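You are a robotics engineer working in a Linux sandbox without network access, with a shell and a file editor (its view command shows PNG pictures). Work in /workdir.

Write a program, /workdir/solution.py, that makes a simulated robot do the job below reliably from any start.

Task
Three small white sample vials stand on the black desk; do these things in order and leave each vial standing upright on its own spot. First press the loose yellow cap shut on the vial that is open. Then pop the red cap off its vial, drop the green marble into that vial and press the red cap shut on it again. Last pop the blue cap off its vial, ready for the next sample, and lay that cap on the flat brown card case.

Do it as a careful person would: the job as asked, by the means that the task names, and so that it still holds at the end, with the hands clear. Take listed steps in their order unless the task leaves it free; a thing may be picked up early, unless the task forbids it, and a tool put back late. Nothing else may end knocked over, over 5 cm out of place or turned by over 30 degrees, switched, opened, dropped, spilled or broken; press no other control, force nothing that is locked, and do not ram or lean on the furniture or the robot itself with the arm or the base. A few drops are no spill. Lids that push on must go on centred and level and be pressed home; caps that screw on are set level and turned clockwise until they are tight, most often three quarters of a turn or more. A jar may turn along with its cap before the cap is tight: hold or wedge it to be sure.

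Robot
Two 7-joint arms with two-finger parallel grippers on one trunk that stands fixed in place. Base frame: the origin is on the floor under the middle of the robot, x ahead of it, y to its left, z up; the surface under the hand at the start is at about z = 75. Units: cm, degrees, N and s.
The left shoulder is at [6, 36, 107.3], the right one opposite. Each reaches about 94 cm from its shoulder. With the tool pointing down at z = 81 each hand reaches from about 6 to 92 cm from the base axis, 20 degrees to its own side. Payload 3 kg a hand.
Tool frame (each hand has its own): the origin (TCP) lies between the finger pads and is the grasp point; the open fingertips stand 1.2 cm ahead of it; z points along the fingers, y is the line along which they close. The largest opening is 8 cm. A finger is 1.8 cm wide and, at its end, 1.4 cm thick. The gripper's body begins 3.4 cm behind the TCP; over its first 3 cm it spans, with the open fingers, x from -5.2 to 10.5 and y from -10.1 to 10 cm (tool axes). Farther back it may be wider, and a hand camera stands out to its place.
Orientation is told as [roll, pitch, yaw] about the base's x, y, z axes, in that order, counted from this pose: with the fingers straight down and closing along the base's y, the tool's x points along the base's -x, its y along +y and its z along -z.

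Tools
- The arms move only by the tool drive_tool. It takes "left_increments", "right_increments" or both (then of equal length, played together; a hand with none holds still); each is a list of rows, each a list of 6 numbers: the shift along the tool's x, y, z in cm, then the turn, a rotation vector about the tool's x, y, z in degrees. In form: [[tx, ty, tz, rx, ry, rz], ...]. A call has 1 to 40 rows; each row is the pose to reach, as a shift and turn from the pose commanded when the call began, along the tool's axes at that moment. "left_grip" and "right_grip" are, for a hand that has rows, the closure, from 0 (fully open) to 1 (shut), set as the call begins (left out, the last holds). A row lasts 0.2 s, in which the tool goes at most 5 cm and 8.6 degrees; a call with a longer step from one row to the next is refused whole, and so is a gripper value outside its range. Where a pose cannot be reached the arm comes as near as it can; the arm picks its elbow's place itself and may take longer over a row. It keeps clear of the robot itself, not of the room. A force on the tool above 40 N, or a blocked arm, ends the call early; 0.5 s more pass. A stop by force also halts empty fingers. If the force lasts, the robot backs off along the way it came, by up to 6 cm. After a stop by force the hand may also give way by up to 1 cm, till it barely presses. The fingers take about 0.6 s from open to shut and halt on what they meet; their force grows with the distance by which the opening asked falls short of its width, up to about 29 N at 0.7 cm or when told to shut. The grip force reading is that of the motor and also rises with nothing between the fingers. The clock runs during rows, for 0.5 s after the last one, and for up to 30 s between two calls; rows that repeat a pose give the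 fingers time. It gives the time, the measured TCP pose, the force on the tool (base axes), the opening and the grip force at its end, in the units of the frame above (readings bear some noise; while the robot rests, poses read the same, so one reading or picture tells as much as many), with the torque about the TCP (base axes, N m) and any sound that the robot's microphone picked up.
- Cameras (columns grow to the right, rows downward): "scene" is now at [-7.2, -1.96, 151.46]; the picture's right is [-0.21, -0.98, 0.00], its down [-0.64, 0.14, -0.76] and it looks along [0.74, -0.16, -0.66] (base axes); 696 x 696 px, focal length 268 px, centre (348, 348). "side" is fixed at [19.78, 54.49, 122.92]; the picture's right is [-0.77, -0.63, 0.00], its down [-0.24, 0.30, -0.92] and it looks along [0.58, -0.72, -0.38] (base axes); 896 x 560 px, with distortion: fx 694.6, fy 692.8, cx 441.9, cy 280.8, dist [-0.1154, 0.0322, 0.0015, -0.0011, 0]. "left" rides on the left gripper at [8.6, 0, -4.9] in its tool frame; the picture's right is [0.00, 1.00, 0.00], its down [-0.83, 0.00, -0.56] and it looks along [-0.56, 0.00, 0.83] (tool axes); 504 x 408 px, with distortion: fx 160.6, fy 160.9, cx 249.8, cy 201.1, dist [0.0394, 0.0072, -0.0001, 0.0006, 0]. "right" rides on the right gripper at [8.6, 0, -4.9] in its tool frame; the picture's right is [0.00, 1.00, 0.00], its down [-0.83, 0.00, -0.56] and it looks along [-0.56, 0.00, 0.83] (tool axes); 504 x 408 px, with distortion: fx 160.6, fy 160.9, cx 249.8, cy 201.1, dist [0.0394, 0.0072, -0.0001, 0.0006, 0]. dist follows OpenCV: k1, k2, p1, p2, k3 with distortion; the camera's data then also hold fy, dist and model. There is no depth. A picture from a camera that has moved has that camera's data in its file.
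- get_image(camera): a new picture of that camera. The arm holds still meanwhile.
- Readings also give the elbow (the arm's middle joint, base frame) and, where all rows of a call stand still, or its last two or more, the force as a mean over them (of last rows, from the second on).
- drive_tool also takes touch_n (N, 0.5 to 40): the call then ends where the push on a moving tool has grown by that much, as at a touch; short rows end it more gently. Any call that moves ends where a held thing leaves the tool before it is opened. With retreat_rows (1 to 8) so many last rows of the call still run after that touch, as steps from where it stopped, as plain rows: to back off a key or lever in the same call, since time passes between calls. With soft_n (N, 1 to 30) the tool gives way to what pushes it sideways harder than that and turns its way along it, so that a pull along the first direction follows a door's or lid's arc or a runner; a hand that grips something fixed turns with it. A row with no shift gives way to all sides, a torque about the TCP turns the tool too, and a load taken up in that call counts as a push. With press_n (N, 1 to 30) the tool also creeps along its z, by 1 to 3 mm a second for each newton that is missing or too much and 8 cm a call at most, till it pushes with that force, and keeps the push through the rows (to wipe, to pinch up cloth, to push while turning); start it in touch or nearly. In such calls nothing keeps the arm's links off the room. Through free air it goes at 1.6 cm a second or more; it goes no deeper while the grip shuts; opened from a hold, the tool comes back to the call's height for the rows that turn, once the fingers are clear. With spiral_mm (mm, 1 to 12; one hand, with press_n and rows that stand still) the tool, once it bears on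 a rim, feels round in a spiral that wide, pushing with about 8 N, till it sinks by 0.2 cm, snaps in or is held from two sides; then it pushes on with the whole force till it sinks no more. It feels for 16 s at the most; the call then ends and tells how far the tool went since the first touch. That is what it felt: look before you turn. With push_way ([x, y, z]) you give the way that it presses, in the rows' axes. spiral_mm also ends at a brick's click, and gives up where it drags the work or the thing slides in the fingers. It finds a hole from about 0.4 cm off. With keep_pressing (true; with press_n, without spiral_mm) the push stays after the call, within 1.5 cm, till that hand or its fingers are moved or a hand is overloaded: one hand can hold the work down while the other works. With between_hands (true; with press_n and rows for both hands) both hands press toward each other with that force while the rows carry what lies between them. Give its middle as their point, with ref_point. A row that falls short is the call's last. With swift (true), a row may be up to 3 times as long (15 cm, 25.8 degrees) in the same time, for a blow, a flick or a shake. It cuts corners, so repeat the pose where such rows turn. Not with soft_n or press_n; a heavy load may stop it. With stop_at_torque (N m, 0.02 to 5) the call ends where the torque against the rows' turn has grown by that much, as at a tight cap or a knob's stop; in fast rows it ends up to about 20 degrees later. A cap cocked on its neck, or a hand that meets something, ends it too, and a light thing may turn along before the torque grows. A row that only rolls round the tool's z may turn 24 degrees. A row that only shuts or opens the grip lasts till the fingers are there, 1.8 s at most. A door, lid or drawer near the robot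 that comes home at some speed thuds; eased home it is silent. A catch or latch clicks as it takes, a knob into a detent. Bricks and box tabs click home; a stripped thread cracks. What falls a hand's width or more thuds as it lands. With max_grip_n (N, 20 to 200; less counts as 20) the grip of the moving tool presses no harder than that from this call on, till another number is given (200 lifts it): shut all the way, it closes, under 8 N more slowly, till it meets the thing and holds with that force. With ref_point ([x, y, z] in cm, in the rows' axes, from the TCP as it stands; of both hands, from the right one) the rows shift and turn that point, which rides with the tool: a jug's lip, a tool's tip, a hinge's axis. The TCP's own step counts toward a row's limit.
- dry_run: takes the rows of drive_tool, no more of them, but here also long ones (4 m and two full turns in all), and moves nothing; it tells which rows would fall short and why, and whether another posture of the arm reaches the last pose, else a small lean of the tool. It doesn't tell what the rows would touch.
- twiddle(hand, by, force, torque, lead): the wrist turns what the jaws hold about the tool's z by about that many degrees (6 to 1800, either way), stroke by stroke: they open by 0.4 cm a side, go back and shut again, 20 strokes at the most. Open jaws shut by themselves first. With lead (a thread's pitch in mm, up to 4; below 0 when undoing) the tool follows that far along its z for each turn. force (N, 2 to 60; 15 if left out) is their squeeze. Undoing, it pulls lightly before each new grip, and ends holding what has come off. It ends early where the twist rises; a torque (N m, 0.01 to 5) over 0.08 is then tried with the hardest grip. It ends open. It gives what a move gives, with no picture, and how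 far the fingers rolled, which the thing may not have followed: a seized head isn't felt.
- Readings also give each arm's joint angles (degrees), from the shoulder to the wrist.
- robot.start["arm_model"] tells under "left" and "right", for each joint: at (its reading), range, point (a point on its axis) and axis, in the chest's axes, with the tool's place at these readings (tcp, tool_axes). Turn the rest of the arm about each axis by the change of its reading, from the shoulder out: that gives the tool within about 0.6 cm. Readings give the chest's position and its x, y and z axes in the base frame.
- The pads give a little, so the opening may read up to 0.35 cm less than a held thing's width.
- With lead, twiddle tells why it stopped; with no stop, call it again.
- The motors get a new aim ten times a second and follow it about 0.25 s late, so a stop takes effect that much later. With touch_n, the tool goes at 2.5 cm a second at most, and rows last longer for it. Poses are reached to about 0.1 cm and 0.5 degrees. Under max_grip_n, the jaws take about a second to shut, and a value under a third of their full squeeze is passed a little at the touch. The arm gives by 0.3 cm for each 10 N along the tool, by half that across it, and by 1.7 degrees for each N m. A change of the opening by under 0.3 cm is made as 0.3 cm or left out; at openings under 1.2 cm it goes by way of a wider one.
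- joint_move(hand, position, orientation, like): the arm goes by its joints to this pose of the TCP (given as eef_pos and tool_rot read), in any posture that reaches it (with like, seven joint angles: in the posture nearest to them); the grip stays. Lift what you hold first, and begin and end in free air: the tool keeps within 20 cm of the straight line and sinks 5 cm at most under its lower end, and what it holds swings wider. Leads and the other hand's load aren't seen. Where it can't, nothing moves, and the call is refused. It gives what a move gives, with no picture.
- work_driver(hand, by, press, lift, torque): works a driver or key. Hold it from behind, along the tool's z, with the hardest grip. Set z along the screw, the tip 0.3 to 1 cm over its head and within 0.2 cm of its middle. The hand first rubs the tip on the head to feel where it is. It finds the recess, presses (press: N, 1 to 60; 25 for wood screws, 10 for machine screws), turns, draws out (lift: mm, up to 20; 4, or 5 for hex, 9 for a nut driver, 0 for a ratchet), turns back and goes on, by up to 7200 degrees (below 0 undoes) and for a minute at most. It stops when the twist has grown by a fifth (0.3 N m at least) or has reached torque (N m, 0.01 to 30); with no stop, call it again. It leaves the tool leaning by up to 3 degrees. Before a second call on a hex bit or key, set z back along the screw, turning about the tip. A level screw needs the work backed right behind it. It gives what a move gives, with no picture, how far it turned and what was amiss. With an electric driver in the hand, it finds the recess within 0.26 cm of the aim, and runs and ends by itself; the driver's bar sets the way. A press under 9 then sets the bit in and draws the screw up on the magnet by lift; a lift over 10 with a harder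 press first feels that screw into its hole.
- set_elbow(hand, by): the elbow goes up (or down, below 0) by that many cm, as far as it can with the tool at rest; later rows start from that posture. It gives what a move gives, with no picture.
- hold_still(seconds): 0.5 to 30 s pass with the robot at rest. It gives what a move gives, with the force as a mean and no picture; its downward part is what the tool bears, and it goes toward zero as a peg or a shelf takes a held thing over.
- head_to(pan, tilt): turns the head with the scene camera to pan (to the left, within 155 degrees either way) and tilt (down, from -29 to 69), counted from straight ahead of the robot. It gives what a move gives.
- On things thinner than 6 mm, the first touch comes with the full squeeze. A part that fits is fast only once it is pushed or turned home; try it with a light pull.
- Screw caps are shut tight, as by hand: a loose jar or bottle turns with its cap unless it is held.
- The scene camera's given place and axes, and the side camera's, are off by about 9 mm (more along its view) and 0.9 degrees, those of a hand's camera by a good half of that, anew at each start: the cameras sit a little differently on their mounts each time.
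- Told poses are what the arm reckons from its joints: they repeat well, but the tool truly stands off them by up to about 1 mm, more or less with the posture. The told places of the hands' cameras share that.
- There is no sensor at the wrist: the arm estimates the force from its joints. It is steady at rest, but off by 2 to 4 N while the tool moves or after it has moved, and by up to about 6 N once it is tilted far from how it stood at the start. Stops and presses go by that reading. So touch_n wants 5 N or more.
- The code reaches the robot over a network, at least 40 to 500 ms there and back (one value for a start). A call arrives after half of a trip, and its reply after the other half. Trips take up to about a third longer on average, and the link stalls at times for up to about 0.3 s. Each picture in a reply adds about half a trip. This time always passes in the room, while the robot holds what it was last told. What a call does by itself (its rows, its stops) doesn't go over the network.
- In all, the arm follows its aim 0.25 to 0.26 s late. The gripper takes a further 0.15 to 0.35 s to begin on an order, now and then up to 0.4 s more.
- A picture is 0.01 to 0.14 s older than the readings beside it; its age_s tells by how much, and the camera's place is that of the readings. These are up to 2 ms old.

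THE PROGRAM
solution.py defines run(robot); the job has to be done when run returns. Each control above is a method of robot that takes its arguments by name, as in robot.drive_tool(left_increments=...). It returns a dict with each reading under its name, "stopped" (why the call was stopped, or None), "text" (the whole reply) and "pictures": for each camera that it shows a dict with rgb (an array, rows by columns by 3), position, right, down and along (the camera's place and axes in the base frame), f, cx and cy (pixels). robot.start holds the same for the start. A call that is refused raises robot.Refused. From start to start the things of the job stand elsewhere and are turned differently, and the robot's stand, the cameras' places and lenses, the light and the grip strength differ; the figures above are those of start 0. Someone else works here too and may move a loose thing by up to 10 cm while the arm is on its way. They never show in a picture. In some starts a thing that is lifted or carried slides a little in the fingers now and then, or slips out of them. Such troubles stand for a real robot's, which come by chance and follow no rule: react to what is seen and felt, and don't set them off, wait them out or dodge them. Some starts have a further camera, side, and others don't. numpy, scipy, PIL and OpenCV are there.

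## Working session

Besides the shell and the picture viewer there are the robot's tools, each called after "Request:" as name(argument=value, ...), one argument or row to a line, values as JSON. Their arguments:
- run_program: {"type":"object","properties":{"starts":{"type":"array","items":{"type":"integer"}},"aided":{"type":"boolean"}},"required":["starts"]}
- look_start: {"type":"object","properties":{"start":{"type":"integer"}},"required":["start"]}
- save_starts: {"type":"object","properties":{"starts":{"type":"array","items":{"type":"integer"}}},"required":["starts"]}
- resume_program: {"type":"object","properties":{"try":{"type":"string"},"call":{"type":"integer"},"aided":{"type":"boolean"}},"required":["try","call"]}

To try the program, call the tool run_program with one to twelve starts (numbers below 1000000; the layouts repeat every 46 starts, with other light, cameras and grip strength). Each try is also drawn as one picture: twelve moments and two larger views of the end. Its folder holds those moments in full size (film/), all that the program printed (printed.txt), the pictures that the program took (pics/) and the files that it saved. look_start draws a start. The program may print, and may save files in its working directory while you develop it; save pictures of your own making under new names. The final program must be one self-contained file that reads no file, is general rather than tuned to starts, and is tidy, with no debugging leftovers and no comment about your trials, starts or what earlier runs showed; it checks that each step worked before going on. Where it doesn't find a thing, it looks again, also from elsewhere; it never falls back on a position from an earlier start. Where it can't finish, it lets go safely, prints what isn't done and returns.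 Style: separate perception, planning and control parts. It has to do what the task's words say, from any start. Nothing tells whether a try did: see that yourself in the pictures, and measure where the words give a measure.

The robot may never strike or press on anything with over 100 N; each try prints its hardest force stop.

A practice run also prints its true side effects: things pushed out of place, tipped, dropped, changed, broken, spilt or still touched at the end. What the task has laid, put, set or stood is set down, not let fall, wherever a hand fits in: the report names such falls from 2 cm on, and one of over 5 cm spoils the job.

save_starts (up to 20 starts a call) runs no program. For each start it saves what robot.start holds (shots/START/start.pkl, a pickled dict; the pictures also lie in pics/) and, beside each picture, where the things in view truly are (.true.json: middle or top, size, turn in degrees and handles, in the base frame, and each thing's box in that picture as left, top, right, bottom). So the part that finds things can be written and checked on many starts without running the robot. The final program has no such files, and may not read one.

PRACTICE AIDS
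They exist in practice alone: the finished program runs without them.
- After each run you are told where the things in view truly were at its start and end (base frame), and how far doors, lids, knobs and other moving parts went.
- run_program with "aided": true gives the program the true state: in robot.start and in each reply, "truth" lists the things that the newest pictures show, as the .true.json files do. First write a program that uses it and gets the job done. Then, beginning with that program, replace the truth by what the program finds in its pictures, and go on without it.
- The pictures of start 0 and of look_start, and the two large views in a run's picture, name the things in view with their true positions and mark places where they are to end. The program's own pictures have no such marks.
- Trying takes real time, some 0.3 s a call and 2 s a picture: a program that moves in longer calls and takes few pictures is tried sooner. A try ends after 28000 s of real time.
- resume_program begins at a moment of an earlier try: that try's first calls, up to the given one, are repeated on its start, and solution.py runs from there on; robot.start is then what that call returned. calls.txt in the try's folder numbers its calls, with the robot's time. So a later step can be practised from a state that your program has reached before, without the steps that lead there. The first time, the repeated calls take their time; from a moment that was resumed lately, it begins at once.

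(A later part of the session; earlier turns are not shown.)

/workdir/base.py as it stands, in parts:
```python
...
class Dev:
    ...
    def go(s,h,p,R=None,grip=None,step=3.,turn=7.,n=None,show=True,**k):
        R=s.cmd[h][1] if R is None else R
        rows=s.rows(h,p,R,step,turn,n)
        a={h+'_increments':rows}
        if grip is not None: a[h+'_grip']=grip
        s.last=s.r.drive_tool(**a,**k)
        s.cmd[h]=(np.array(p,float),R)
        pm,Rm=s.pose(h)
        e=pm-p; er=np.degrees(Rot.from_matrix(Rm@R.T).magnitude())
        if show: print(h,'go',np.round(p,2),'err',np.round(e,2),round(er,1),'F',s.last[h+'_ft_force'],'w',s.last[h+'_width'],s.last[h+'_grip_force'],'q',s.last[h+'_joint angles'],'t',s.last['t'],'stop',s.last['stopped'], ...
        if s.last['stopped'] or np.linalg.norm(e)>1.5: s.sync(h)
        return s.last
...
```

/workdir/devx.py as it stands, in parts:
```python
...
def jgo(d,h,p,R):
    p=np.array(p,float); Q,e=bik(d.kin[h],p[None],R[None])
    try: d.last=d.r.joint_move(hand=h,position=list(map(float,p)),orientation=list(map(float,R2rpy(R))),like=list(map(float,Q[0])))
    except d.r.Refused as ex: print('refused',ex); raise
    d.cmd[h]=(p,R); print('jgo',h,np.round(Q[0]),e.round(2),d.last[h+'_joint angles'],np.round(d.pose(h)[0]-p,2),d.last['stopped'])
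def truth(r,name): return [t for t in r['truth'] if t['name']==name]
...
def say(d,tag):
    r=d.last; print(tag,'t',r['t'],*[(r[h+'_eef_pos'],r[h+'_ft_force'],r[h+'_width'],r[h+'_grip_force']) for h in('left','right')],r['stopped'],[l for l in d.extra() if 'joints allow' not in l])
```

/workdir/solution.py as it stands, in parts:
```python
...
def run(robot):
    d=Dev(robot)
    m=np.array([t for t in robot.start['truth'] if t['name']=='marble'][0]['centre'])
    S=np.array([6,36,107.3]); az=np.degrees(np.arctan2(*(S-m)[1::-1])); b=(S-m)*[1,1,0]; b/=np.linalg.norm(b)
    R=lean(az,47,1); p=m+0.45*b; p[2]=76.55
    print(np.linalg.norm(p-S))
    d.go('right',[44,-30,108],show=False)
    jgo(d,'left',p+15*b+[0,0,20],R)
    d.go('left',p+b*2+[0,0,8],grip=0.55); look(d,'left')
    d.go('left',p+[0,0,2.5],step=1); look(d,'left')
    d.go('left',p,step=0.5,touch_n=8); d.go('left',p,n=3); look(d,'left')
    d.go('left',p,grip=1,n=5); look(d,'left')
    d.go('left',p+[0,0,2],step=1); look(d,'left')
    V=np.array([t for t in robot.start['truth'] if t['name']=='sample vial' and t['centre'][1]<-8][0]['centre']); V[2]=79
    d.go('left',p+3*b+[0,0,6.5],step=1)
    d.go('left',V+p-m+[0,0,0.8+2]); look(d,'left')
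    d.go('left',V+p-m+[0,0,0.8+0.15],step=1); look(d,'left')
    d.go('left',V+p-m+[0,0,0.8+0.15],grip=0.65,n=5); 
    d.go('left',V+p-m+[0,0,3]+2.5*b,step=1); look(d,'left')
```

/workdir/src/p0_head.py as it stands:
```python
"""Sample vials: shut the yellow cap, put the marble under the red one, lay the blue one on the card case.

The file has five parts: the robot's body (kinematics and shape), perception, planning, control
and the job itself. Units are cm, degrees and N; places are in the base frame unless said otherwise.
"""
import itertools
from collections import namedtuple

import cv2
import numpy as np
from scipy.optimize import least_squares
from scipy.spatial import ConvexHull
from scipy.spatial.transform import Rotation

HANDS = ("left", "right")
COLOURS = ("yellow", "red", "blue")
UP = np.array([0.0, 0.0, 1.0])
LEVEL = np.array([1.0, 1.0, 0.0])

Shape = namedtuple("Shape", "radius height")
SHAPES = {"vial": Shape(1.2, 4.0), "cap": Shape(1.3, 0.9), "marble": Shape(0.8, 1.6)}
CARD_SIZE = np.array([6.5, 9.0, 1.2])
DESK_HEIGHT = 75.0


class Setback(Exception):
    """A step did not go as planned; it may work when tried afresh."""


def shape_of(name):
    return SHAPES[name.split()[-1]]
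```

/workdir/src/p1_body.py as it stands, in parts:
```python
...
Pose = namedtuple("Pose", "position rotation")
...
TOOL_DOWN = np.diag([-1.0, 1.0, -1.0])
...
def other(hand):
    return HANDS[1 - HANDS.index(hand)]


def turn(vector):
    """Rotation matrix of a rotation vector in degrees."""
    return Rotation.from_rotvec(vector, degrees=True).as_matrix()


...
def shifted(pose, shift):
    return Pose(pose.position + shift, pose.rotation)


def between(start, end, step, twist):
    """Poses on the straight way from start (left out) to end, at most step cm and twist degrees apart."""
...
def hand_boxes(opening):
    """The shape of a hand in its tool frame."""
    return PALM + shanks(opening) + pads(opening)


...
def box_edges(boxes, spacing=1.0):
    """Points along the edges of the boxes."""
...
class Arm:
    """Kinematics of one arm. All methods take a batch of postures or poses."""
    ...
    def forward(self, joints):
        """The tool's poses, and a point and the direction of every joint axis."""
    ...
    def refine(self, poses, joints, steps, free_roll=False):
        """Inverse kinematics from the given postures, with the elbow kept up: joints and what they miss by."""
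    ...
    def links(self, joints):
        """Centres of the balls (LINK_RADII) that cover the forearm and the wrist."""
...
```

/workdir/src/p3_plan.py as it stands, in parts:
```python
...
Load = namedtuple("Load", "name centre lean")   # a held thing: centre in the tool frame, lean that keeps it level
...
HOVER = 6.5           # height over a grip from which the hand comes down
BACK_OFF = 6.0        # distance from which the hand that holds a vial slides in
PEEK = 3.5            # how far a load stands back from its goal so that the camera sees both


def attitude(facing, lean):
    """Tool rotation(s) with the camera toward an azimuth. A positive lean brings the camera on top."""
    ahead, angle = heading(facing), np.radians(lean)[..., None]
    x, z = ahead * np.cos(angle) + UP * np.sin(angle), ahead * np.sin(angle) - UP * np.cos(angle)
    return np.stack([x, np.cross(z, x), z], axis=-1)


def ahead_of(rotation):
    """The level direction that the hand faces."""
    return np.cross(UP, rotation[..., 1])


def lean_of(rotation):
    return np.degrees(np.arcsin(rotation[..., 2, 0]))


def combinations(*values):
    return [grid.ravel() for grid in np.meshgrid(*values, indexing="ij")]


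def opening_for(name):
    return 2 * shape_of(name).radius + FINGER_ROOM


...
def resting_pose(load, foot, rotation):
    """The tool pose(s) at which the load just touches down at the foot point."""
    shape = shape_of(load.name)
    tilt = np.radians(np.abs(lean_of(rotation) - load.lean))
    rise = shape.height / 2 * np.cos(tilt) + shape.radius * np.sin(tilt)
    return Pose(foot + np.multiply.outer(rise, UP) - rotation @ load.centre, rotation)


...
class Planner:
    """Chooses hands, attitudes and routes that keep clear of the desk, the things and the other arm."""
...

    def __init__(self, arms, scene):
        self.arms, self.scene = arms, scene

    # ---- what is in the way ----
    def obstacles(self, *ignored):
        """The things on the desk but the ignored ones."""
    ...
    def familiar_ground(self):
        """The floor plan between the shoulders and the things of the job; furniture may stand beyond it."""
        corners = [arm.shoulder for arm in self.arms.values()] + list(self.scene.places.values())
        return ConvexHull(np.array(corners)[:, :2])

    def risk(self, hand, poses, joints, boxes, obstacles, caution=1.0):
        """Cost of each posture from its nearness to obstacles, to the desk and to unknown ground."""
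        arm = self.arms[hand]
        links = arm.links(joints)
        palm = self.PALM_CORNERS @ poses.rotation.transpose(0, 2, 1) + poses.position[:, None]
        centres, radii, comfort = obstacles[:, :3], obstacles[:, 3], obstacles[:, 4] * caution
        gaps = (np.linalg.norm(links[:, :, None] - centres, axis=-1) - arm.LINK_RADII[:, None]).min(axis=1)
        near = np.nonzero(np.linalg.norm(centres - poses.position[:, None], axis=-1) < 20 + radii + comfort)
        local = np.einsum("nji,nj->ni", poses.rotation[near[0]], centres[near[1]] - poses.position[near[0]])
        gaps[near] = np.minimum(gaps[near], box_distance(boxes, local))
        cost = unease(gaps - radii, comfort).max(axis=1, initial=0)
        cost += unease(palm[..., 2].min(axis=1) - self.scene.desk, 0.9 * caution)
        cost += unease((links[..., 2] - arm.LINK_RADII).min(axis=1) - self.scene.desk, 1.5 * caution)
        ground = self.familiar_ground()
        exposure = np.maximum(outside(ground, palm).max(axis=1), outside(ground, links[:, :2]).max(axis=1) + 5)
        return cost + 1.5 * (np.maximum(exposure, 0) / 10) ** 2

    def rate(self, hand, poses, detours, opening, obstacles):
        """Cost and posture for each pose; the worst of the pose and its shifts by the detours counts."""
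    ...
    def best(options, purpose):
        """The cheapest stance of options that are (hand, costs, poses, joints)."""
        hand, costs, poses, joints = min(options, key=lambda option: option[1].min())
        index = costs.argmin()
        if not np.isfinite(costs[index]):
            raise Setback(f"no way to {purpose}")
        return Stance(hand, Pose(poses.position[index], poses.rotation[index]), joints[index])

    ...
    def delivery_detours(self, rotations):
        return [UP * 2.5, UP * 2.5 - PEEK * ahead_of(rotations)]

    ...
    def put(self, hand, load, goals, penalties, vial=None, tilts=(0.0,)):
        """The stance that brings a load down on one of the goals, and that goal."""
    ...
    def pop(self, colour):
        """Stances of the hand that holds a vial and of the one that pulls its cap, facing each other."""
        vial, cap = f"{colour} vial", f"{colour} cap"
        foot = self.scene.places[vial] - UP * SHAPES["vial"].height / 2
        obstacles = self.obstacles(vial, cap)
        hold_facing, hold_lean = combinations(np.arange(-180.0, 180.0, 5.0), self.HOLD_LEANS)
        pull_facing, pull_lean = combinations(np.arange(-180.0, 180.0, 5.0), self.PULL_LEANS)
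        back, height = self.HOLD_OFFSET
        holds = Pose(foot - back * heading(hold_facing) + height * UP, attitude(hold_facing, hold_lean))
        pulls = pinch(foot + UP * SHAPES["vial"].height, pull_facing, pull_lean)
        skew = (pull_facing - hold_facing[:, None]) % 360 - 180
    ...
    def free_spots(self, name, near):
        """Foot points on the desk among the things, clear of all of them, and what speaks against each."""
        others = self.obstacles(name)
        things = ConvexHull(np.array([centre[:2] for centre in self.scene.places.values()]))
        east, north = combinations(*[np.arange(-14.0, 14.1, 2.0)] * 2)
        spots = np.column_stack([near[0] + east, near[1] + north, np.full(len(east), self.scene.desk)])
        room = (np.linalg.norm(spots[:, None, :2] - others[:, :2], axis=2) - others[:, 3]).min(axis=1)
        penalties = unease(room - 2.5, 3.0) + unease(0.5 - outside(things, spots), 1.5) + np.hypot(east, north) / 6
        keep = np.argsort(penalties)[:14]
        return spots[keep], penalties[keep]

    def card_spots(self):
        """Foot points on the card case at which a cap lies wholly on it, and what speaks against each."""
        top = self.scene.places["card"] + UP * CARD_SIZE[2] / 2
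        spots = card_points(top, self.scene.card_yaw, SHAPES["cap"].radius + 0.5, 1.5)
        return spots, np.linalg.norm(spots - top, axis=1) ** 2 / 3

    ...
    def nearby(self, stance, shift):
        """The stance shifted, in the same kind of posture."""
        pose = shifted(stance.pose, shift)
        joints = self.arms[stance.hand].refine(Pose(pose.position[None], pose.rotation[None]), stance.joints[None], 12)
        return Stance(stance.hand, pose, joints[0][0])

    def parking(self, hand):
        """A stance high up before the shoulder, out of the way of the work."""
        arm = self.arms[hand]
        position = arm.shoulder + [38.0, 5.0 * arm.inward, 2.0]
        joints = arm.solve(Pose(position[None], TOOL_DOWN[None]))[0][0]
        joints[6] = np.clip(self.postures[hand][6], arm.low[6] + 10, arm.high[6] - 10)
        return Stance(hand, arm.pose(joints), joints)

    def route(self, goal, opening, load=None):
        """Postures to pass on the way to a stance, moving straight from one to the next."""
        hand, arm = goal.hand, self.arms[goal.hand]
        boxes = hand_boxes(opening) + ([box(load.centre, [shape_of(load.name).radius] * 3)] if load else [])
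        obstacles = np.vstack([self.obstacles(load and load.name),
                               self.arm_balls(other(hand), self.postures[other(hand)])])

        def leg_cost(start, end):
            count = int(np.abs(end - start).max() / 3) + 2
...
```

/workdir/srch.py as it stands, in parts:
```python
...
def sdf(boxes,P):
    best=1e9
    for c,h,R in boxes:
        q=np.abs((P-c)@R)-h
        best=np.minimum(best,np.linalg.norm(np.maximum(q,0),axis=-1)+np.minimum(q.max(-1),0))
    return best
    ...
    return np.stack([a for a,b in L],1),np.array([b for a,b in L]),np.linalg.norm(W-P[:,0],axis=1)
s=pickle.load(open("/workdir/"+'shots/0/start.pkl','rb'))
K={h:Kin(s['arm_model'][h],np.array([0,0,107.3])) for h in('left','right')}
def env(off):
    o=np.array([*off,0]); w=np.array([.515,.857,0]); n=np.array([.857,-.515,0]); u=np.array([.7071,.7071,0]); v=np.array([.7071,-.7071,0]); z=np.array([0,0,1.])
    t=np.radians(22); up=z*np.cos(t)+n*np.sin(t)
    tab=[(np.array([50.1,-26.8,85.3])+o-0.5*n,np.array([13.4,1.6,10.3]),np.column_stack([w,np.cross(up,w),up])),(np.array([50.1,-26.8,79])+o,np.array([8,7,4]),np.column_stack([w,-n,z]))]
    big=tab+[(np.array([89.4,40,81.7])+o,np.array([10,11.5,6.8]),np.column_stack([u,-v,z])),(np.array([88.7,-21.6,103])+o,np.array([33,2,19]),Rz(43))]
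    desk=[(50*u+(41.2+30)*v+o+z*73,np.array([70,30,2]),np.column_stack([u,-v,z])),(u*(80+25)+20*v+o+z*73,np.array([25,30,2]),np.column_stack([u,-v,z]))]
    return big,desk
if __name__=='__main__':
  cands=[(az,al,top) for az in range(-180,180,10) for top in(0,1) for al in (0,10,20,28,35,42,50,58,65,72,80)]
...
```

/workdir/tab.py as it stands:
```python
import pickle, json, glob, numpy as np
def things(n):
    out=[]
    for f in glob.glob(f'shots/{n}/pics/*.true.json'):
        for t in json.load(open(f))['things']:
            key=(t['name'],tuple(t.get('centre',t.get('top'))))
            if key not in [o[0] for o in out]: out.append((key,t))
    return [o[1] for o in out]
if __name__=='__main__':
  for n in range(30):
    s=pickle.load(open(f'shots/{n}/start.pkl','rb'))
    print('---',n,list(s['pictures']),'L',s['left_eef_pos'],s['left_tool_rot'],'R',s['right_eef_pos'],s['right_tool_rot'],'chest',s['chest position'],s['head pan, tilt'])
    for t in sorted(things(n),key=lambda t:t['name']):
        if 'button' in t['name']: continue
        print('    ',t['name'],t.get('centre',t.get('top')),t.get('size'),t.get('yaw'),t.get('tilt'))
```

```bash
cd /workdir; python - <<'E'
import re
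s=open('src/p3_plan.py').read()
s=s.replace('''    def __init__(self, arms, scene):
        self.arms, self.scene = arms, scene
''','''    def __init__(self, arms, scene, postures):
        self.arms, self.scene, self.postures = arms, scene, postures
''')
s=s.replace('''        corners = [arm.shoulder for arm in self.arms.values()] + list(self.scene.places.values())
        return ConvexHull(np.array(corners)[:, :2])
''','''        return ConvexHull(np.array([arm.shoulder for arm in self.arms.values()] + self.scene.ground)[:, :2])
''')
s=s.replace("things = ConvexHull(np.array([centre[:2] for centre in self.scene.places.values()]))","things = ConvexHull(np.array(self.scene.ground)[:, :2])")
s=s.replace("- self.scene.desk, 0.9 * caution)","- self.scene.floor, 0.9 * caution)").replace("- self.scene.desk, 1.5 * caution)","- self.scene.floor, 1.5 * caution)")
s=s.replace('''    def route(self, goal''','''    def viewpoint(self, hand, target, swing, lean, height):
        """A stance from which the hand's camera sees the target. It faces about swing degrees off the arm's line."""
        line = target - self.arms[hand].shoulder
        offsets, backs = combinations(np.arange(-45.0, 46.0, 15.0), np.arange(0.0, 21.0, 4.0))
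        facing = np.degrees(np.arctan2(line[1], line[0])) + swing + offsets
        rotations = attitude(facing, np.full(len(facing), lean))
        sight = rotations @ SIGHT_LINE
        eyes = target + sight * (height / sight[:, 2:]) - np.outer(backs, line * LEVEL) / np.hypot(*line[:2])
        poses = Pose(eyes - rotations @ CAMERA_SEAT, rotations)
        costs, joints = self.rate(hand, poses, [], 8.0, self.obstacles())
        return self.best([(hand, costs + (offsets / 30) ** 2 + (backs / 8) ** 2, poses, joints)], "look at the desk")

    def route(self, goal''')
s=s.replace('''PEEK = 3.5            # how far a load stands back from its goal so that the camera sees both
''','''PEEK = 3.5            # how far a load stands back from its goal so that the camera sees both
CAMERA_SEAT = np.array([8.6, 0.0, -4.9])    # in the tool frame
SIGHT_LINE = np.array([-0.42, 0.0, 0.91])   # in the tool frame, a good way clear of the fingers
''')
open('src/p3_plan.py','w').write(s+"\n\n")
E
cat > src/p4_control.py <<'E'
# ======================================================================================
# Control
# ======================================================================================

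class Driver:
    """Moves the arms and keeps the latest readings."""

    FULL_OPENING = 8.0
    HOP = np.array([20.0, 20.0, 25.0, 25.0, 35.0, 35.0, 50.0])   # the most that each joint turns in one call
    GUARD = 12.0       # a push of so many N ends a careful move
    MOST_FORCE = 32.0  # with which a cap is pressed or pulled

    def __init__(self, robot, arms):
        self.robot, self.arms, self.postures = robot, arms, {}
        self.note(robot.start)

    def note(self, readings):
        self.readings = readings
        self.postures.update({hand: np.array(readings[f"{hand}_joint angles"]) for hand in HANDS})
        if readings["stopped"]:
            raise Setback(f"a move was cut short: {readings['stopped']}")

    def pose(self, hand):
        rotation = Rotation.from_euler("xyz", self.readings[f"{hand}_tool_rot"], degrees=True).as_matrix()
        return Pose(np.array(self.readings[f"{hand}_eef_pos"]), rotation @ TOOL_DOWN)

    def width(self, hand):
        return self.readings[f"{hand}_width"]

    def force(self, hand):
        return np.array(self.readings[f"{hand}_ft_force"])

    def heard(self, sound):
        return any(sound in line for line in self.readings["text"].splitlines() if line.startswith("heard"))

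    def drive(self, rows, **options):
        increments = {f"{hand}_increments": np.array(part, float).tolist() for hand, part in rows.items()}
        self.note(self.robot.drive_tool(**increments, **options))

    def grip(self, hand, opening):
        self.drive({hand: np.zeros((2, 6))}, **{f"{hand}_grip": 1 - opening / self.FULL_OPENING})

    def nudge(self, shifts):
        """Shift the aims of one or both hands by a little, in base axes."""
        self.drive({hand: [[*shift @ self.pose(hand).rotation, 0, 0, 0]] for hand, shift in shifts.items()})

    def move(self, hand, goal, step=1.5, **options):
        """Go straight to a pose."""
        start = self.pose(hand)
        rows = [[*(pose.position - start.position) @ start.rotation,
                 *Rotation.from_matrix(start.rotation.T @ pose.rotation).as_rotvec(degrees=True)]
                for pose in between(start, goal, step, 4.0)]
        self.drive({hand: rows}, **options)

    def ease(self, hand, goal):
        """Go straight to a pose, slowly, exactly and ready to stop at a touch."""
        for step in (0.4, 0.1):
            if np.linalg.norm(goal.position - self.pose(hand).position) > 0.04:
                self.move(hand, goal, step, touch_n=self.GUARD)
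        if np.linalg.norm(goal.position - self.pose(hand).position) > 0.25:
            raise Setback(f"the {hand} hand does not get to its place")

    def travel(self, goal, postures):
        """Go through free air to a stance, in hops short enough to stay on the planned way."""
        hand, hops = goal.hand, []
        for start, end in zip([self.postures[hand]] + postures, postures):
            count = int(np.ceil((np.abs(end - start) / self.HOP).max() - 0.05))
            hops += list(np.linspace(start, end, count + 1)[1:])
        stops = [(self.arms[hand].pose(joints), joints) for joints in hops[:-1]] + [(goal.pose, goal.joints)]
        for pose, joints in stops:
            angles = Rotation.from_matrix(pose.rotation @ TOOL_DOWN).as_euler("xyz", degrees=True)
            try:
                self.note(self.robot.joint_move(hand=hand, position=pose.position.tolist(),
                                                orientation=angles.tolist(), like=joints.tolist()))
            except self.robot.Refused as refusal:
                raise Setback(f"the {hand} arm cannot go there: {refusal}") from refusal

    def press_until_snap(self, hand, seat):
        """Press the held cap straight down from over its seat and ease off again; tells whether it snapped."""
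        idle, snapped = self.force(hand)[2], False
        for _ in range(24):
            off = seat.position - self.pose(hand).position
            if self.force(hand)[2] - idle > self.MOST_FORCE or off[2] > 0.6:
                break
            self.nudge({hand: off * LEVEL - 0.15 * UP})
            snapped = self.heard("snap")
            if snapped:
                break
        self.unload(hand, idle)
        return snapped

    def pull_until_pop(self, holder, puller):
        """Draw the hands apart, the holder keeping the vial on the desk; tells whether the cap came off."""
        idle = {hand: self.force(hand)[2] for hand in HANDS}
        start, popped = {hand: self.pose(hand).position for hand in HANDS}, False
        for _ in range(20):
            off = {hand: start[hand] - self.pose(hand).position for hand in HANDS}
            if idle[puller] - self.force(puller)[2] > self.MOST_FORCE or off[puller][2] < -0.9:
                break
            self.nudge({puller: off[puller] * LEVEL + 0.16 * UP, holder: off[holder] * LEVEL - 0.14 * UP})
            popped = self.heard("pop")
            if popped:
                break
        for hand in HANDS:
            self.unload(hand, idle[hand])
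        return popped

    def unload(self, hand, idle):
        """Give way up or down until the hand hardly pushes or pulls."""
        for _ in range(5):
            push = self.force(hand)[2] - idle
            if abs(push) < 5:
                return
            self.nudge({hand: UP * 0.035 * push})


E
cat > src/p5_task.py <<'E'
# ======================================================================================
# The job
# ======================================================================================

class Job:
    """The steps of the job, each checked and, after a setback, tried afresh."""

    ATTEMPTS = 6
    SURVEY = [(180, -15, 33), (110, 0, 33), (250, 0, 33), (0, 30, 37)]    # swing, lean and height of the views
    CLOSE_LOOKS = [(0, 35, 20), (180, 0, 20), (90, 15, 24), (270, 15, 24)]

    def __init__(self, robot):
        arms = {hand: Arm(robot.start, hand) for hand in HANDS}
        self.driver = Driver(robot, arms)
        self.eyes = Eyes(robot)
        self.scene = self.eyes.scene
        self.planner = Planner(arms, self.scene, self.driver.postures)
        self.loads = dict.fromkeys(HANDS)
        self.ways_out = {}     # for each hand in a tight place, in the order they went in, the poses to leave by

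    # ---- getting about ----

    def go(self, stance):
        self.driver.travel(stance, self.planner.route(stance, self.driver.width(stance.hand), self.loads[stance.hand]))

    def park(self, hand):
        stance = self.planner.parking(hand)
        if np.linalg.norm(stance.pose.position - self.driver.pose(hand).position) > 2:
            self.go(stance)

    def back_out(self, hand):
        """Leave a tight place the way the hand came."""
        for pose in reversed(self.ways_out.pop(hand, [])):
            self.driver.move(hand, pose)

    def look(self, hand):
        """Update the scene and the place of the hand's load from the hand's camera; tells what was seen."""
        seen, self.loads[hand] = self.eyes.look(hand, self.driver.pose(hand), self.driver.width(hand), self.loads[hand])
        return seen

    def survey(self):
        """Look over the desk from high up with both hands, to find the things and gauge the cameras."""
        self.eyes.glance()
        for hand in reversed(HANDS):
            self.park(other(hand))
            for view in self.SURVEY:
                self.go(self.planner.viewpoint(hand, self.scene.middle(), *view))
                self.look(hand)
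        self.eyes.map_room()

    def find(self, name):
        """Make sure of a thing's place, looking from all round if it has gone."""
        for hand, view in itertools.product(HANDS, self.SURVEY + self.CLOSE_LOOKS):
            if name in self.scene.places:
                return
            try:
                stance = self.planner.viewpoint(hand, self.scene.middle(), *view)
            except Setback:
                continue
            self.park(other(hand))
            self.go(stance)
            self.look(hand)
        if name not in self.scene.places:
            raise Setback(f"the {name} is nowhere to be seen")

    def drift(self, hand, name, planned):
        """Look at a thing and tell how far it is from where it was planned for, which must be little."""
        if name not in self.look(hand):
            self.scene.forget(name)
            raise Setback(f"the {name} is not where it was")
        shift = self.scene.places[name] - planned
        if np.linalg.norm(shift) > 1.0:
            raise Setback(f"the {name} has moved")
        return shift

    # ---- handling ----

    def approach(self, grip, name, planned, standoffs):
        """Bring the open fingers round a thing by way of the standoffs, looking at it before each stage."""
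        hand = grip.hand
        self.driver.grip(hand, opening_for(name))
        self.go(self.planner.nearby(grip, standoffs[0]))
        self.ways_out[hand] = []
        for standoff in standoffs[1:] + [0.0]:
            self.ways_out[hand].append(self.driver.pose(hand))
            self.driver.ease(hand, shifted(grip.pose, self.drift(hand, name, planned) + standoff))

    def clasp(self, grip, name, planned, held):
        """Centre the fingers once more by the thing with that name, and shut them on the thing to be held."""
        self.driver.ease(grip.hand, shifted(grip.pose, self.drift(grip.hand, name, planned)))
        self.driver.grip(grip.hand, 0.0)
        if not self.holds(grip.hand, held):
            raise Setback(f"the fingers missed the {held}")

    def holds(self, hand, name):
        return abs(self.driver.width(hand) + 0.15 - 2 * shape_of(name).radius) < 0.35

    def take_up(self, hand, name, pose):
        """Note that the thing that was gripped at this pose now rides with the hand."""
        self.loads[hand] = Load(name, (self.scene.places[name] - pose.position) @ pose.rotation, lean_of(pose.rotation))
        self.scene.forget(name)
        self.ways_out[hand] = [shifted(pose, 2.5 * UP)]

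    def let_go(self, hand):
        load, pose = self.loads[hand], self.driver.pose(hand)
        self.driver.grip(hand, opening_for(load.name))
        self.loads[hand] = None
        return pose.position + pose.rotation @ load.centre

    def pick(self, name, goals, vial=None):
        """Lift a thing off the desk with the hand that suits it and the goals; tells which hand."""
        self.find(name)
        grip, planned = self.planner.pick(name, goals, vial), self.scene.places[name]
        self.park(other(grip.hand))
        self.approach(grip, name, planned, [HOVER * UP, 2.0 * UP])
        self.clasp(grip, name, planned, name)
        self.take_up(grip.hand, name, self.driver.pose(grip.hand))
        self.back_out(grip.hand)
        return grip.hand

    def carry(self, hand, target, plan):
        """Bring the load just over the goal that plan chooses, afresh if the target thing has moved meanwhile.

        Tells the pose at which the load touches down.
        """
        for _ in range(3):
            self.find(target)
            planned = self.scene.places[target]
            stance, goal = plan()
            rotation = stance.pose.rotation
            above, peek = self.planner.delivery_detours(rotation)
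            self.go(self.planner.nearby(stance, peek))
            try:
                goal = goal + self.drift(hand, target, planned)
            except Setback:
                continue
            self.driver.move(hand, shifted(resting_pose(self.loads[hand], goal, rotation), above))
            self.ways_out[hand] = [shifted(stance.pose, peek), self.driver.pose(hand)]
            self.driver.ease(hand, shifted(resting_pose(self.loads[hand], goal, rotation), 0.7 * UP))
            self.look(hand)
            if not self.holds(hand, self.loads[hand].name):
                raise Setback(f"the {self.loads[hand].name} has slipped out")
            return resting_pose(self.loads[hand], goal, rotation)
        raise Setback(f"the {target} does not stay in one place")

    def carry_to_vial(self, name, vial):
        """Pick up a thing and hold it over the mouth of a vial; tells the hand and the pose of touching down."""
        self.find(vial)
        hand = self.pick(name, [self.scene.top(vial)], vial)
        return hand, self.carry(hand, vial, lambda: self.planner.put(
            hand, self.loads[hand], self.scene.top(vial)[None], np.zeros(1), vial))

    def set_down(self, hand, on_card=False):
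        """Lay the load on the card case, or on a free spot of the desk nearby."""
        name = self.loads[hand].name

        def plan():
            spots = self.planner.card_spots() if on_card else self.planner.free_spots(name, self.driver.pose(hand).position)
            return self.planner.put(hand, self.loads[hand], *spots, tilts=self.planner.tilts_for(self.loads[hand]))

        self.driver.ease(hand, shifted(self.carry(hand, "card" if on_card else None, plan), 0.05 * UP))
        self.scene.expect(name, self.let_go(hand))
        self.back_out(hand)
        if name not in self.look(hand):
            self.scene.forget(name)

    # ---- the steps ----

    def close_vial(self, colour):
        hand, seat = self.carry_to_vial(f"{colour} cap", f"{colour} vial")
        self.driver.ease(hand, shifted(seat, 0.25 * UP))
        if not self.driver.press_until_snap(hand, seat):
            raise Setback(f"the {colour} cap did not snap shut")
        self.scene.seat_cap(colour)
        self.let_go(hand)
        self.back_out(hand)
        self.look(hand)

    def open_vial(self, colour, onto_card=False):
        vial, cap = f"{colour} vial", f"{colour} cap"
        self.find(cap)
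        hold, pull = self.planner.pop(colour)
        planned, retreat = self.scene.places[cap], -BACK_OFF * ahead_of(hold.pose.rotation)
        self.park(hold.hand)
        self.approach(pull, cap, planned, [HOVER * UP, 2.0 * UP])
        self.approach(hold, cap, planned, [retreat + HOVER * UP, retreat, retreat / 2])
        self.clasp(hold, cap, planned, vial)
        self.clasp(pull, cap, planned, cap)
        gripped = self.driver.pose(pull.hand)
        if not self.driver.pull_until_pop(hold.hand, pull.hand):
            raise Setback(f"the {cap} did not come off")
        self.scene.shut.remove(colour)
        self.take_up(pull.hand, cap, gripped)
        self.driver.grip(hold.hand, opening_for(vial))
        self.back_out(hold.hand)
        self.park(hold.hand)
        self.back_out(pull.hand)
        self.set_down(pull.hand, onto_card and self.planner.reaches_card(pull.hand, self.loads[pull.hand]))

    def drop_marble(self):
        hand, mouth = self.carry_to_vial("marble", "red vial")
        self.driver.ease(hand, shifted(mouth, 0.1 * UP))
        self.let_go(hand)
        self.back_out(hand)
        self.look(hand)

    def lay_on_card(self, name):
        self.find("card")
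        spots, penalties = self.planner.card_spots()
        nearest = [min(spots, key=lambda spot: np.linalg.norm(spot - arm.shoulder)) for arm in self.planner.arms.values()]
        self.set_down(self.pick(name, [spots[penalties.argmin()]] + nearest), on_card=True)

    def recover(self):
        """After a setback: let go of what is not carried, leave the tight places and put down what is."""
        for hand in reversed(list(self.ways_out)):
            self.free_fingers(hand)
            self.back_out(hand)
        for hand in HANDS:
            self.free_fingers(hand)
            if self.loads[hand]:
                self.park(other(hand))
                self.set_down(hand)

    def free_fingers(self, hand):
        if self.loads[hand] and not self.holds(hand, self.loads[hand].name):
            self.loads[hand] = None
        if not self.loads[hand] and self.driver.width(hand) < 3.4:
            self.driver.grip(hand, opening_for("vial"))

    def steps(self):
        """What is to be done, how to tell that it is, and how to do it."""
        scene = self.scene
        return [
            ("find the things on the desk", lambda: scene.mapped, self.survey),
            ("press the yellow cap shut", lambda: "yellow" in scene.shut, lambda: self.close_vial("yellow")),
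            ("pop the red cap off", lambda: "red" not in scene.shut, lambda: self.open_vial("red")),
            ("drop the marble into the red cap's vial", lambda: scene.in_vial("marble", "red vial"), self.drop_marble),
            ("press the red cap shut", lambda: "red" in scene.shut, lambda: self.close_vial("red")),
            ("pop the blue cap off", lambda: "blue" not in scene.shut, lambda: self.open_vial("blue", onto_card=True)),
            ("lay the blue cap on the card case", lambda: scene.on_card("blue cap"), lambda: self.lay_on_card("blue cap")),
            ("take the hands clear", self.parked, lambda: [self.park(hand) for hand in HANDS]),
        ]

    def parked(self):
        return all(np.linalg.norm(self.planner.parking(hand).pose.position - self.driver.pose(hand).position) <= 2
                   for hand in HANDS)

    def attempt(self, action):
        """Run an action; a setback is reported, not raised."""
        try:
            action()
            return True
        except Setback as setback:
            print(f"Setback: {setback}.")
            return False

    def achieve(self, done, action):
        for _ in range(self.ATTEMPTS):
            if done():
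                return True
            if not self.attempt(action):
                any(self.attempt(self.recover) for _ in range(3))
        return done()

    def run(self):
        steps = self.steps()
        for index, (_, done, action) in enumerate(steps):
            if not self.achieve(done, action):
                for hand in HANDS:
                    self.attempt(lambda: self.park(hand))
                print("Not done: " + "; ".join(step[0] for step in steps[index:]) + ".")
                return
        print("The job is done.")


def run(robot):
    Job(robot).run()
E
python - <<'E'
s=open('/workdir/src/p3_plan.py').read()
s=s.replace('''    def card_spots(self):''','''    def tilts_for(self, load):
        """By how much the hand may come more upright to put a load down, so that its back clears the desk."""
        return (0.0,) if load.lean < self.GRIP_LEANS[-1] + 1 else load.lean - np.array([44.0, 48.0, 52.0])

    def reaches_card(self, hand, load):
        try:
            self.put(hand, load, *self.card_spots(), tilts=self.tilts_for(load))
        except Setback:
            return False
        return True

    def card_spots(self):''')
open('/workdir/src/p3_plan.py','w').write(s)
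s=open('/workdir/src/p5_task.py').read()
s=s.replace('''            self.find(target)
            planned = self.scene.places[target]
            stance, goal = plan()
''','''            if target:
                self.find(target)
            planned = self.scene.places.get(target)
            stance, goal = plan()
''').replace('''                goal = goal + self.drift(hand, target, planned)
''','''                goal = goal + (self.drift(hand, target, planned) if target else 0)
''')
open('/workdir/src/p5_task.py','w').write(s)
E
cat > src/p2_scene.py <<'E'
# ======================================================================================
# Perception
# ======================================================================================

class Scene:
    """What is known of the desk and the things on it."""

    TALL_RADIUS = 1.5
    UNMAPPED_HEIGHT = 22.0    # the hands stay this far over the desk until they have seen what stands on it

    def __init__(self):
        self.desk = DESK_HEIGHT
        self.places = {}                # the centre of each thing that is known to rest somewhere
        self.card_yaw = 0.0
        self.shut = {"red", "blue"}     # the colours of the caps that sit on their vials
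        self.ground = []                # where things have been seen, so where the desk is free of furniture
        self.tall = np.zeros((0, 3))    # points of tall things nearby
        self.mapped = False

    @property
    def floor(self):
        return self.desk + (0.0 if self.mapped else self.UNMAPPED_HEIGHT)

    def middle(self):
        return np.append((np.min(self.ground, axis=0) + np.max(self.ground, axis=0))[:2] / 2, self.desk)

    def top(self, name):
        return self.places[name] + UP * shape_of(name).height / 2

    def expect(self, name, centre):
        self.places[name] = centre

    def forget(self, name):
        self.places.pop(name, None)

    def seat_cap(self, colour):
        self.shut.add(colour)
        self.expect(f"{colour} cap", self.top(f"{colour} vial") + UP * SHAPES["cap"].height / 2)

    def in_vial(self, name, vial):
        return (name in self.places and vial in self.places
                and np.linalg.norm((self.places[name] - self.places[vial]) * LEVEL) < SHAPES["vial"].radius)

    def on_card(self, name):
        if name not in self.places or "card" not in self.places:
            return False
        offset = (self.places[name] - self.places["card"]) @ turn([0, 0, self.card_yaw])
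        return all(np.abs(offset[:2]) < CARD_SIZE[:2] / 2 - shape_of(name).radius / 2)


E
cat > src/p2_stub.py <<'E'
class Eyes:
    """DEV: truth instead of pictures."""
    def __init__(self, robot):
        self.robot, self.scene, self.tablet, self.log = robot, Scene(), None, []
        self.lids = None; self.lastp = {}

    def take(self, truth, skip=None):
        seen = set(); sc = self.scene; got = {}
        lids = [np.array(t['centre']) for t in truth if t['name'] == 'sample vial lid']
        vials = [np.array(t['centre']) for t in truth if t['name'] == 'sample vial']
        if not self.lastp:
            lids.sort(key=lambda c: c[1]); vials.sort(key=lambda c: c[1])
            for c, v in zip(('yellow', 'blue', 'red'), vials): self.lastp[c + ' vial'] = v
            for l in lids:
                c = 'yellow' if l[2] < 77 else min(('red', 'blue'), key=lambda c: np.linalg.norm(self.lastp[c + ' vial'] - l))
                self.lastp[c + ' cap'] = l
            assert len(self.lastp) == 6
        from scipy.optimize import linear_sum_assignment
        for kind, L in (('vial', vials), ('cap', lids)):
            if not L: continue
            C = np.array([[np.linalg.norm(self.lastp[f'{c} {kind}'] - l) ** .5 for c in COLOURS] for l in L])
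            for i, j in zip(*linear_sum_assignment(C)): got[f'{COLOURS[j]} {kind}'] = L[i]
        for t in truth:
            if t['name'] == 'marble': got['marble'] = np.array(t['centre'])
            if t['name'] == 'card case': got['card'] = np.array(t['centre']); sc.card_yaw = t['yaw']
            if t['name'] == 'tablet' and self.tablet is None: self.tablet = np.array(t['centre'])
        self.lastp.update(got)
        for n, c in got.items():
            if n in skip: continue
            sc.places[n] = c; seen.add(n)
            if all(np.linalg.norm((g - c) * LEVEL) > 1 for g in sc.ground): sc.ground.append(c)
        return seen, got

    def glance(self):
        self.held = {}
        self.take(self.robot.start['truth'], ())

    def look(self, hand, pose, width, load):
        import pickle
        r = self.robot.get_image(camera=hand)
        self.held[hand] = load and load.name
        if load: self.lastp[load.name] = pose.position + pose.rotation @ load.centre
        seen, got = self.take(r['truth'], list(self.held.values()))
        if load and load.name in got:
            c = (got[load.name] - pose.position) @ pose.rotation
            if np.linalg.norm(c - load.centre) > 0.15: print('load shifted', (c - load.centre).round(2))
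            load = load._replace(centre=c)
        if 'pictures' in r:
            pickle.dump(dict(hand=hand, pose=tuple(pose), width=width, load=load and tuple(load), picture=r['pictures'][hand], truth=r['truth'], got=got, shut=set(self.scene.shut)), open(f'look{len(self.log):03d}.pkl', 'wb'))
        self.log.append(1)
        return seen, load

    def map_room(self):
        o = self.tablet - [50.1, -26.8, 85.1]; w = np.array([.515, .857, 0]); n = np.array([.857, -.515, 0]); t = np.radians(22)
        up = UP * np.cos(t) + n * np.sin(t); c = np.array([50.1, -26.8, 85.3]) + o - 0.5 * n
        self.scene.tall = np.array([c + a * w + b * up for a in np.linspace(-12.4, 12.4, 14) for b in np.linspace(-9.3, 9.3, 10)])
        self.scene.mapped = True


E
cat > build.sh <<'E'
#!/bin/bash
# build.sh [stub|dev|final] [out]
cd /workdir; out=${2:-solution.py}
case $1 in
 stub) cat src/p0_head.py src/p1_body.py src/p2_scene.py src/p2_stub.py src/p3_plan.py src/p4_control.py src/p5_task.py src/trace.py > $out;;
 dev) cat src/p0_head.py src/p1_body.py src/p2_scene.py src/p2_percept.py src/p3_plan.py src/p4_control.py src/p5_task.py src/trace.py > $out;;
 final) cat src/p0_head.py src/p1_body.py src/p2_scene.py src/p2_percept.py src/p3_plan.py src/p4_control.py src/p5_task.py > $out;;
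esac
E
chmod +x build.sh
cat > src/trace.py <<'E'


# DEV trace
_run = run
class _Spy:
    def __init__(s, r): s.r = r; s.start = r.start; s.Refused = r.Refused; s.f = open('trace.txt', 'w'); s.n = 0; s.looks = 0
    def __getattr__(s, name):
        def call(**k):
            import inspect, pickle
            s.n += 1
            where = '/'.join(f.function for f in inspect.stack()[1:9][::-1] if f.function not in ('<lambda>', 'attempt', 'achieve', 'run', 'drive', '<genexpr>', '<listcomp>', '_run'))
            try: r = getattr(s.r, name)(**k)
            except s.Refused as e: print(s.n, where, 'REFUSED', e, file=s.f, flush=True); raise
            if name == 'get_image':
                print(s.n, where, 'image', k, file=s.f, flush=True); return r
            hs = [h for h in HANDS if h + '_increments' in k or k.get('hand') == h]
            extra = [l for l in r['text'].split('\n') if l and not l.startswith(('t:', 'left_', 'right_', 'chest', 'head pan')) and 'joints allow' not in l]
            print(s.n, r['t'], where, *[(h[0], r[h + '_eef_pos'], r[h + '_ft_force'], r[h + '_width'], r[h + '_grip_force']) for h in hs],
                  *([np.round(np.array(r[hs[0] + '_joint angles']) - k['like']).astype(int)] if 'like' in k else []), r['stopped'] or '', *extra, file=s.f, flush=True)
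            for l in extra:
                if not l.startswith('heard: pop') and not l.startswith('heard: snap'): print('call', s.n, where, l[:150])
            s.last = r
            return r
        return call
def run(robot):
    import time
    t = time.process_time(); spy = _Spy(robot)
    _run(spy); print('calls', spy.n, 'robot time', spy.last['t'], 'cpu %.0f' % (time.process_time() - t))
E
printf '\n\n' >> src/p1_body.py; tail -5 src/p1_body.py | cat -A | tail -4
cat > mock.py <<'E'
"""offline mock robot: python mock.py module start... ; checks clearances against true furniture"""
import sys, pickle, importlib, numpy as np, os, time
from scipy.spatial.transform import Rotation as Rot
from tab import things
import srch
S=importlib.import_module(sys.argv[1])
class Refused(Exception): pass
class Mock:
    Refused=Refused
    def __init__(s,n,rng=None):
        st=pickle.load(open(f'/workdir/shots/{n}/start.pkl','rb')); T=things(n)
        tab=[t for t in T if t['name']=='tablet'][0]; s.tab=tab; off=np.array(tab['centre'][:2])-[50.1,-26.8]; o=np.r_[off,0]
        s.big,s.desk=srch.env(off)
        s.p={'red vial':np.array([75,9.9,77])+o,'blue vial':np.array([67.5,1.8,77])+o,'yellow vial':np.array([66.5,-8.5,77])+o,'yellow cap':np.array([75,-8.5,75.45])+o}
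        for c in('red','blue'): s.p[c+' cap']=s.p[c+' vial']+[0,0,2.45]
        s.p['marble']=np.array([t for t in T if t['name']=='marble'][0]['centre']); card=[t for t in T if t['name']=='card case'][0]; s.card=np.array(card['centre']); s.yaw=card['yaw']
        if rng is not None:
            u=np.array([.7071,.7071,0]); v=np.array([.7071,-.7071,0])
            def spot(r,z):
                while True:
                    p=np.array([rng.uniform(62,92),rng.uniform(-20,22),z]); q=p-o
                    if not(41.2+r+2<q@v<64 and q@u<78-r): continue
                    if min(np.hypot(p[0]-6,p[1]-y) for y in(36,-36))>89: continue
                    if min(np.linalg.norm((p-c)[:2]) for c in s.p.values())>r+2.5 and np.linalg.norm((p-tab['centre'])[:2])>19+r: return p
            s.p.pop('marble'); s.card=spot(5.5,75.6); s.yaw=rng.uniform(-180,180)
            while True:
                m=spot(1,75.8)
                if np.linalg.norm(m-s.card)>7.5: break
            s.p['marble']=m
        s.arms={h:S.Arm(st,h) for h in S.HANDS}; s.q={h:np.array(st[h+'_joint angles']) for h in S.HANDS}
        s.cmd={h:s.arms[h].pose(s.q[h]) for h in S.HANDS}; s.act=dict(s.cmd); s.w={h:8. for h in S.HANDS}; s.held={h:None for h in S.HANDS}
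        s.shut={'red','blue'}; s.t=0; s.F={h:0 for h in S.HANDS}; s.sound=''; s.worst={}; s.notes=[]
        s.start=dict(st,**s.reply()); s.start['truth']=s.truth(); s.shell=S.box_edges(S.hand_boxes(4.),1.2); s.palm=S.box_edges(S.PALM,1.2)
    def truth(s):
        return [dict(name='marble' if n=='marble' else 'sample vial' if 'vial' in n else 'sample vial lid',centre=list(p)) for n,p in s.p.items()]+[dict(name='card case',centre=list(s.card),yaw=s.yaw),s.tab]
    def reply(s):
        r=dict(stopped=None,text=s.sound,t=round(s.t,1)); s.sound=''
        for h in S.HANDS:
            r.update({h+'_eef_pos':s.act[h].position.round(2).tolist(),h+'_tool_rot':Rot.from_matrix(s.act[h].rotation@S.TOOL_DOWN).as_euler('xyz',degrees=True).tolist(),h+'_width':s.w[h],h+'_ft_force':[0,0,round(s.F[h],1)],h+'_grip_force':0,h+'_joint angles':s.q[h].tolist()})
        return r
    def check(s,h,Q):
        import inspect
        a=s.arms[h]; P=a.forward(Q)[0]; L=a.links(Q); H=s.shell@P.rotation.transpose(0,2,1)+P.position[:,None]
        where=[f.function for f in inspect.stack() if f.function in('survey','close_vial','open_vial','drop_marble','lay_on_card','park','recover','set_down','go')]
        for n,B in(('tablet',s.big[:2]),('helmet',s.big[2:3]),('monitor',s.big[3:])):
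            g=min(srch.sdf(B,H).min(),(srch.sdf(B,L)-a.LINK_RADII).min())
            if g<s.worst.get(n,[99])[0]: s.worst[n]=(round(float(g),1),h[0],'/'.join(where[::-1]))
    def carry(s,h):
        if s.held[h]: n,c=s.held[h]; s.p[n]=s.act[h].position+s.act[h].rotation@c
    def joint_move(s,hand,position,orientation,like):
        pose=S.Pose(np.array(position),Rot.from_euler('xyz',orientation,degrees=True).as_matrix()@S.TOOL_DOWN)
        q,miss=s.arms[hand].refine(S.Pose(pose.position[None],pose.rotation[None]),np.array(like)[None],2 if True else 6)
        if miss[0]>0.3: raise Refused(f'unreachable {miss}')
        s.check(hand,np.linspace(s.q[hand],q[0],8)); s.t+=1+np.abs(q[0]-s.q[hand]).max()/40; s.q[hand]=q[0]; s.cmd[hand]=s.act[hand]=pose; s.carry(hand); return s.reply()
    def drive_tool(s,**k):
        for h in S.HANDS:
            if h+'_increments' not in k: continue
            rows=np.array(k[h+'_increments']); assert len(rows)<=40; c=s.cmd[h]; s.t+=.5+.2*len(rows); Q=[]
            for r in rows:
                pose=S.Pose(c.position+c.rotation@r[:3],c.rotation@S.turn(r[3:]))
                q,miss=s.arms[h].refine(S.Pose(pose.position[None],pose.rotation[None]),s.q[h][None],4); s.q[h]=q[0]; Q.append(q[0])
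            if miss[0]>0.2: s.notes.append(f'miss {miss[0]:.1f}')
            s.check(h,np.array(Q)); s.cmd[h]=s.act[h]=pose; s.F[h]=0
            if h+'_grip' in k:
                w=8*(1-k[h+'_grip']); s.w[h]=w
                if w<0.1:
                    n=min(s.p,key=lambda n:np.linalg.norm(s.p[n]-pose.position+[0,0,.9]))
                    if np.linalg.norm(s.p[n]-pose.position)<1.5: s.w[h]=2*S.shape_of(n).radius-.15; s.held[h]=(n,(s.p[n]-pose.position)@pose.rotation) if 'vial' not in n else None
                elif s.held[h]:
                    n=s.held[h][0]; s.held[h]=None
                    if n=='marble' and np.linalg.norm((s.p[n]-s.p['red vial'])[:2])<.4: s.p[n]=s.p['red vial']-[0,0,.8]
            if s.held[h] and 'cap' in s.held[h][0]:
                n,c=s.held[h]; col=n.split()[0]; d=pose.position+pose.rotation@c-s.p[col+' vial']-[0,0,2.45]
                if np.linalg.norm(d[:2])<.4 and (d[2]<0 or col in s.shut):
                    s.F[h]=-20*d[2]; s.act[h]=S.shifted(pose,[0,0,-d[2]])
                    if col in s.shut and d[2]>.8: s.shut.remove(col); s.sound='heard: pop'; s.F[h]=0; s.act[h]=pose
                    elif col not in s.shut and d[2]<-.9: s.shut.add(col); s.sound='heard: snap'
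            s.carry(h)
        return s.reply()
    def get_image(s,camera): s.t+=.2; return dict(truth=s.truth())
if __name__=='__main__':
    os.makedirs(f'/tmp/mock{os.getpid()}',exist_ok=True)
    for a in sys.argv[2:]:
        n=int(a); os.chdir('/workdir'); m=Mock(n%30,np.random.default_rng(n) if n>=100 else None); os.chdir(f'/tmp/mock{os.getpid()}')
        print('---',n,'marble',m.p['marble'].round(1),'card',m.card.round(1))
        S.run(m); print('   ',m.worst,m.notes,flush=True)
E
./build.sh stub sol_stub.py; time python mock.py sol_stub 0
```

```text
$
$
$
$
--- 0 marble [89.2 16.4 75.8] card [86.1 -0.8 75.6]
The job is done.
calls 262 robot time 321.9 cpu 20
    {'tablet': (1.9, 'r', 'open_vial/set_down'), 'helmet': (-2.3, 'l', 'open_vial'), 'monitor': (2.0, 'r', 'drop_marble/park/go')} []
real	0m22.379s
user	0m20.077s
sys	0m0.797s
```

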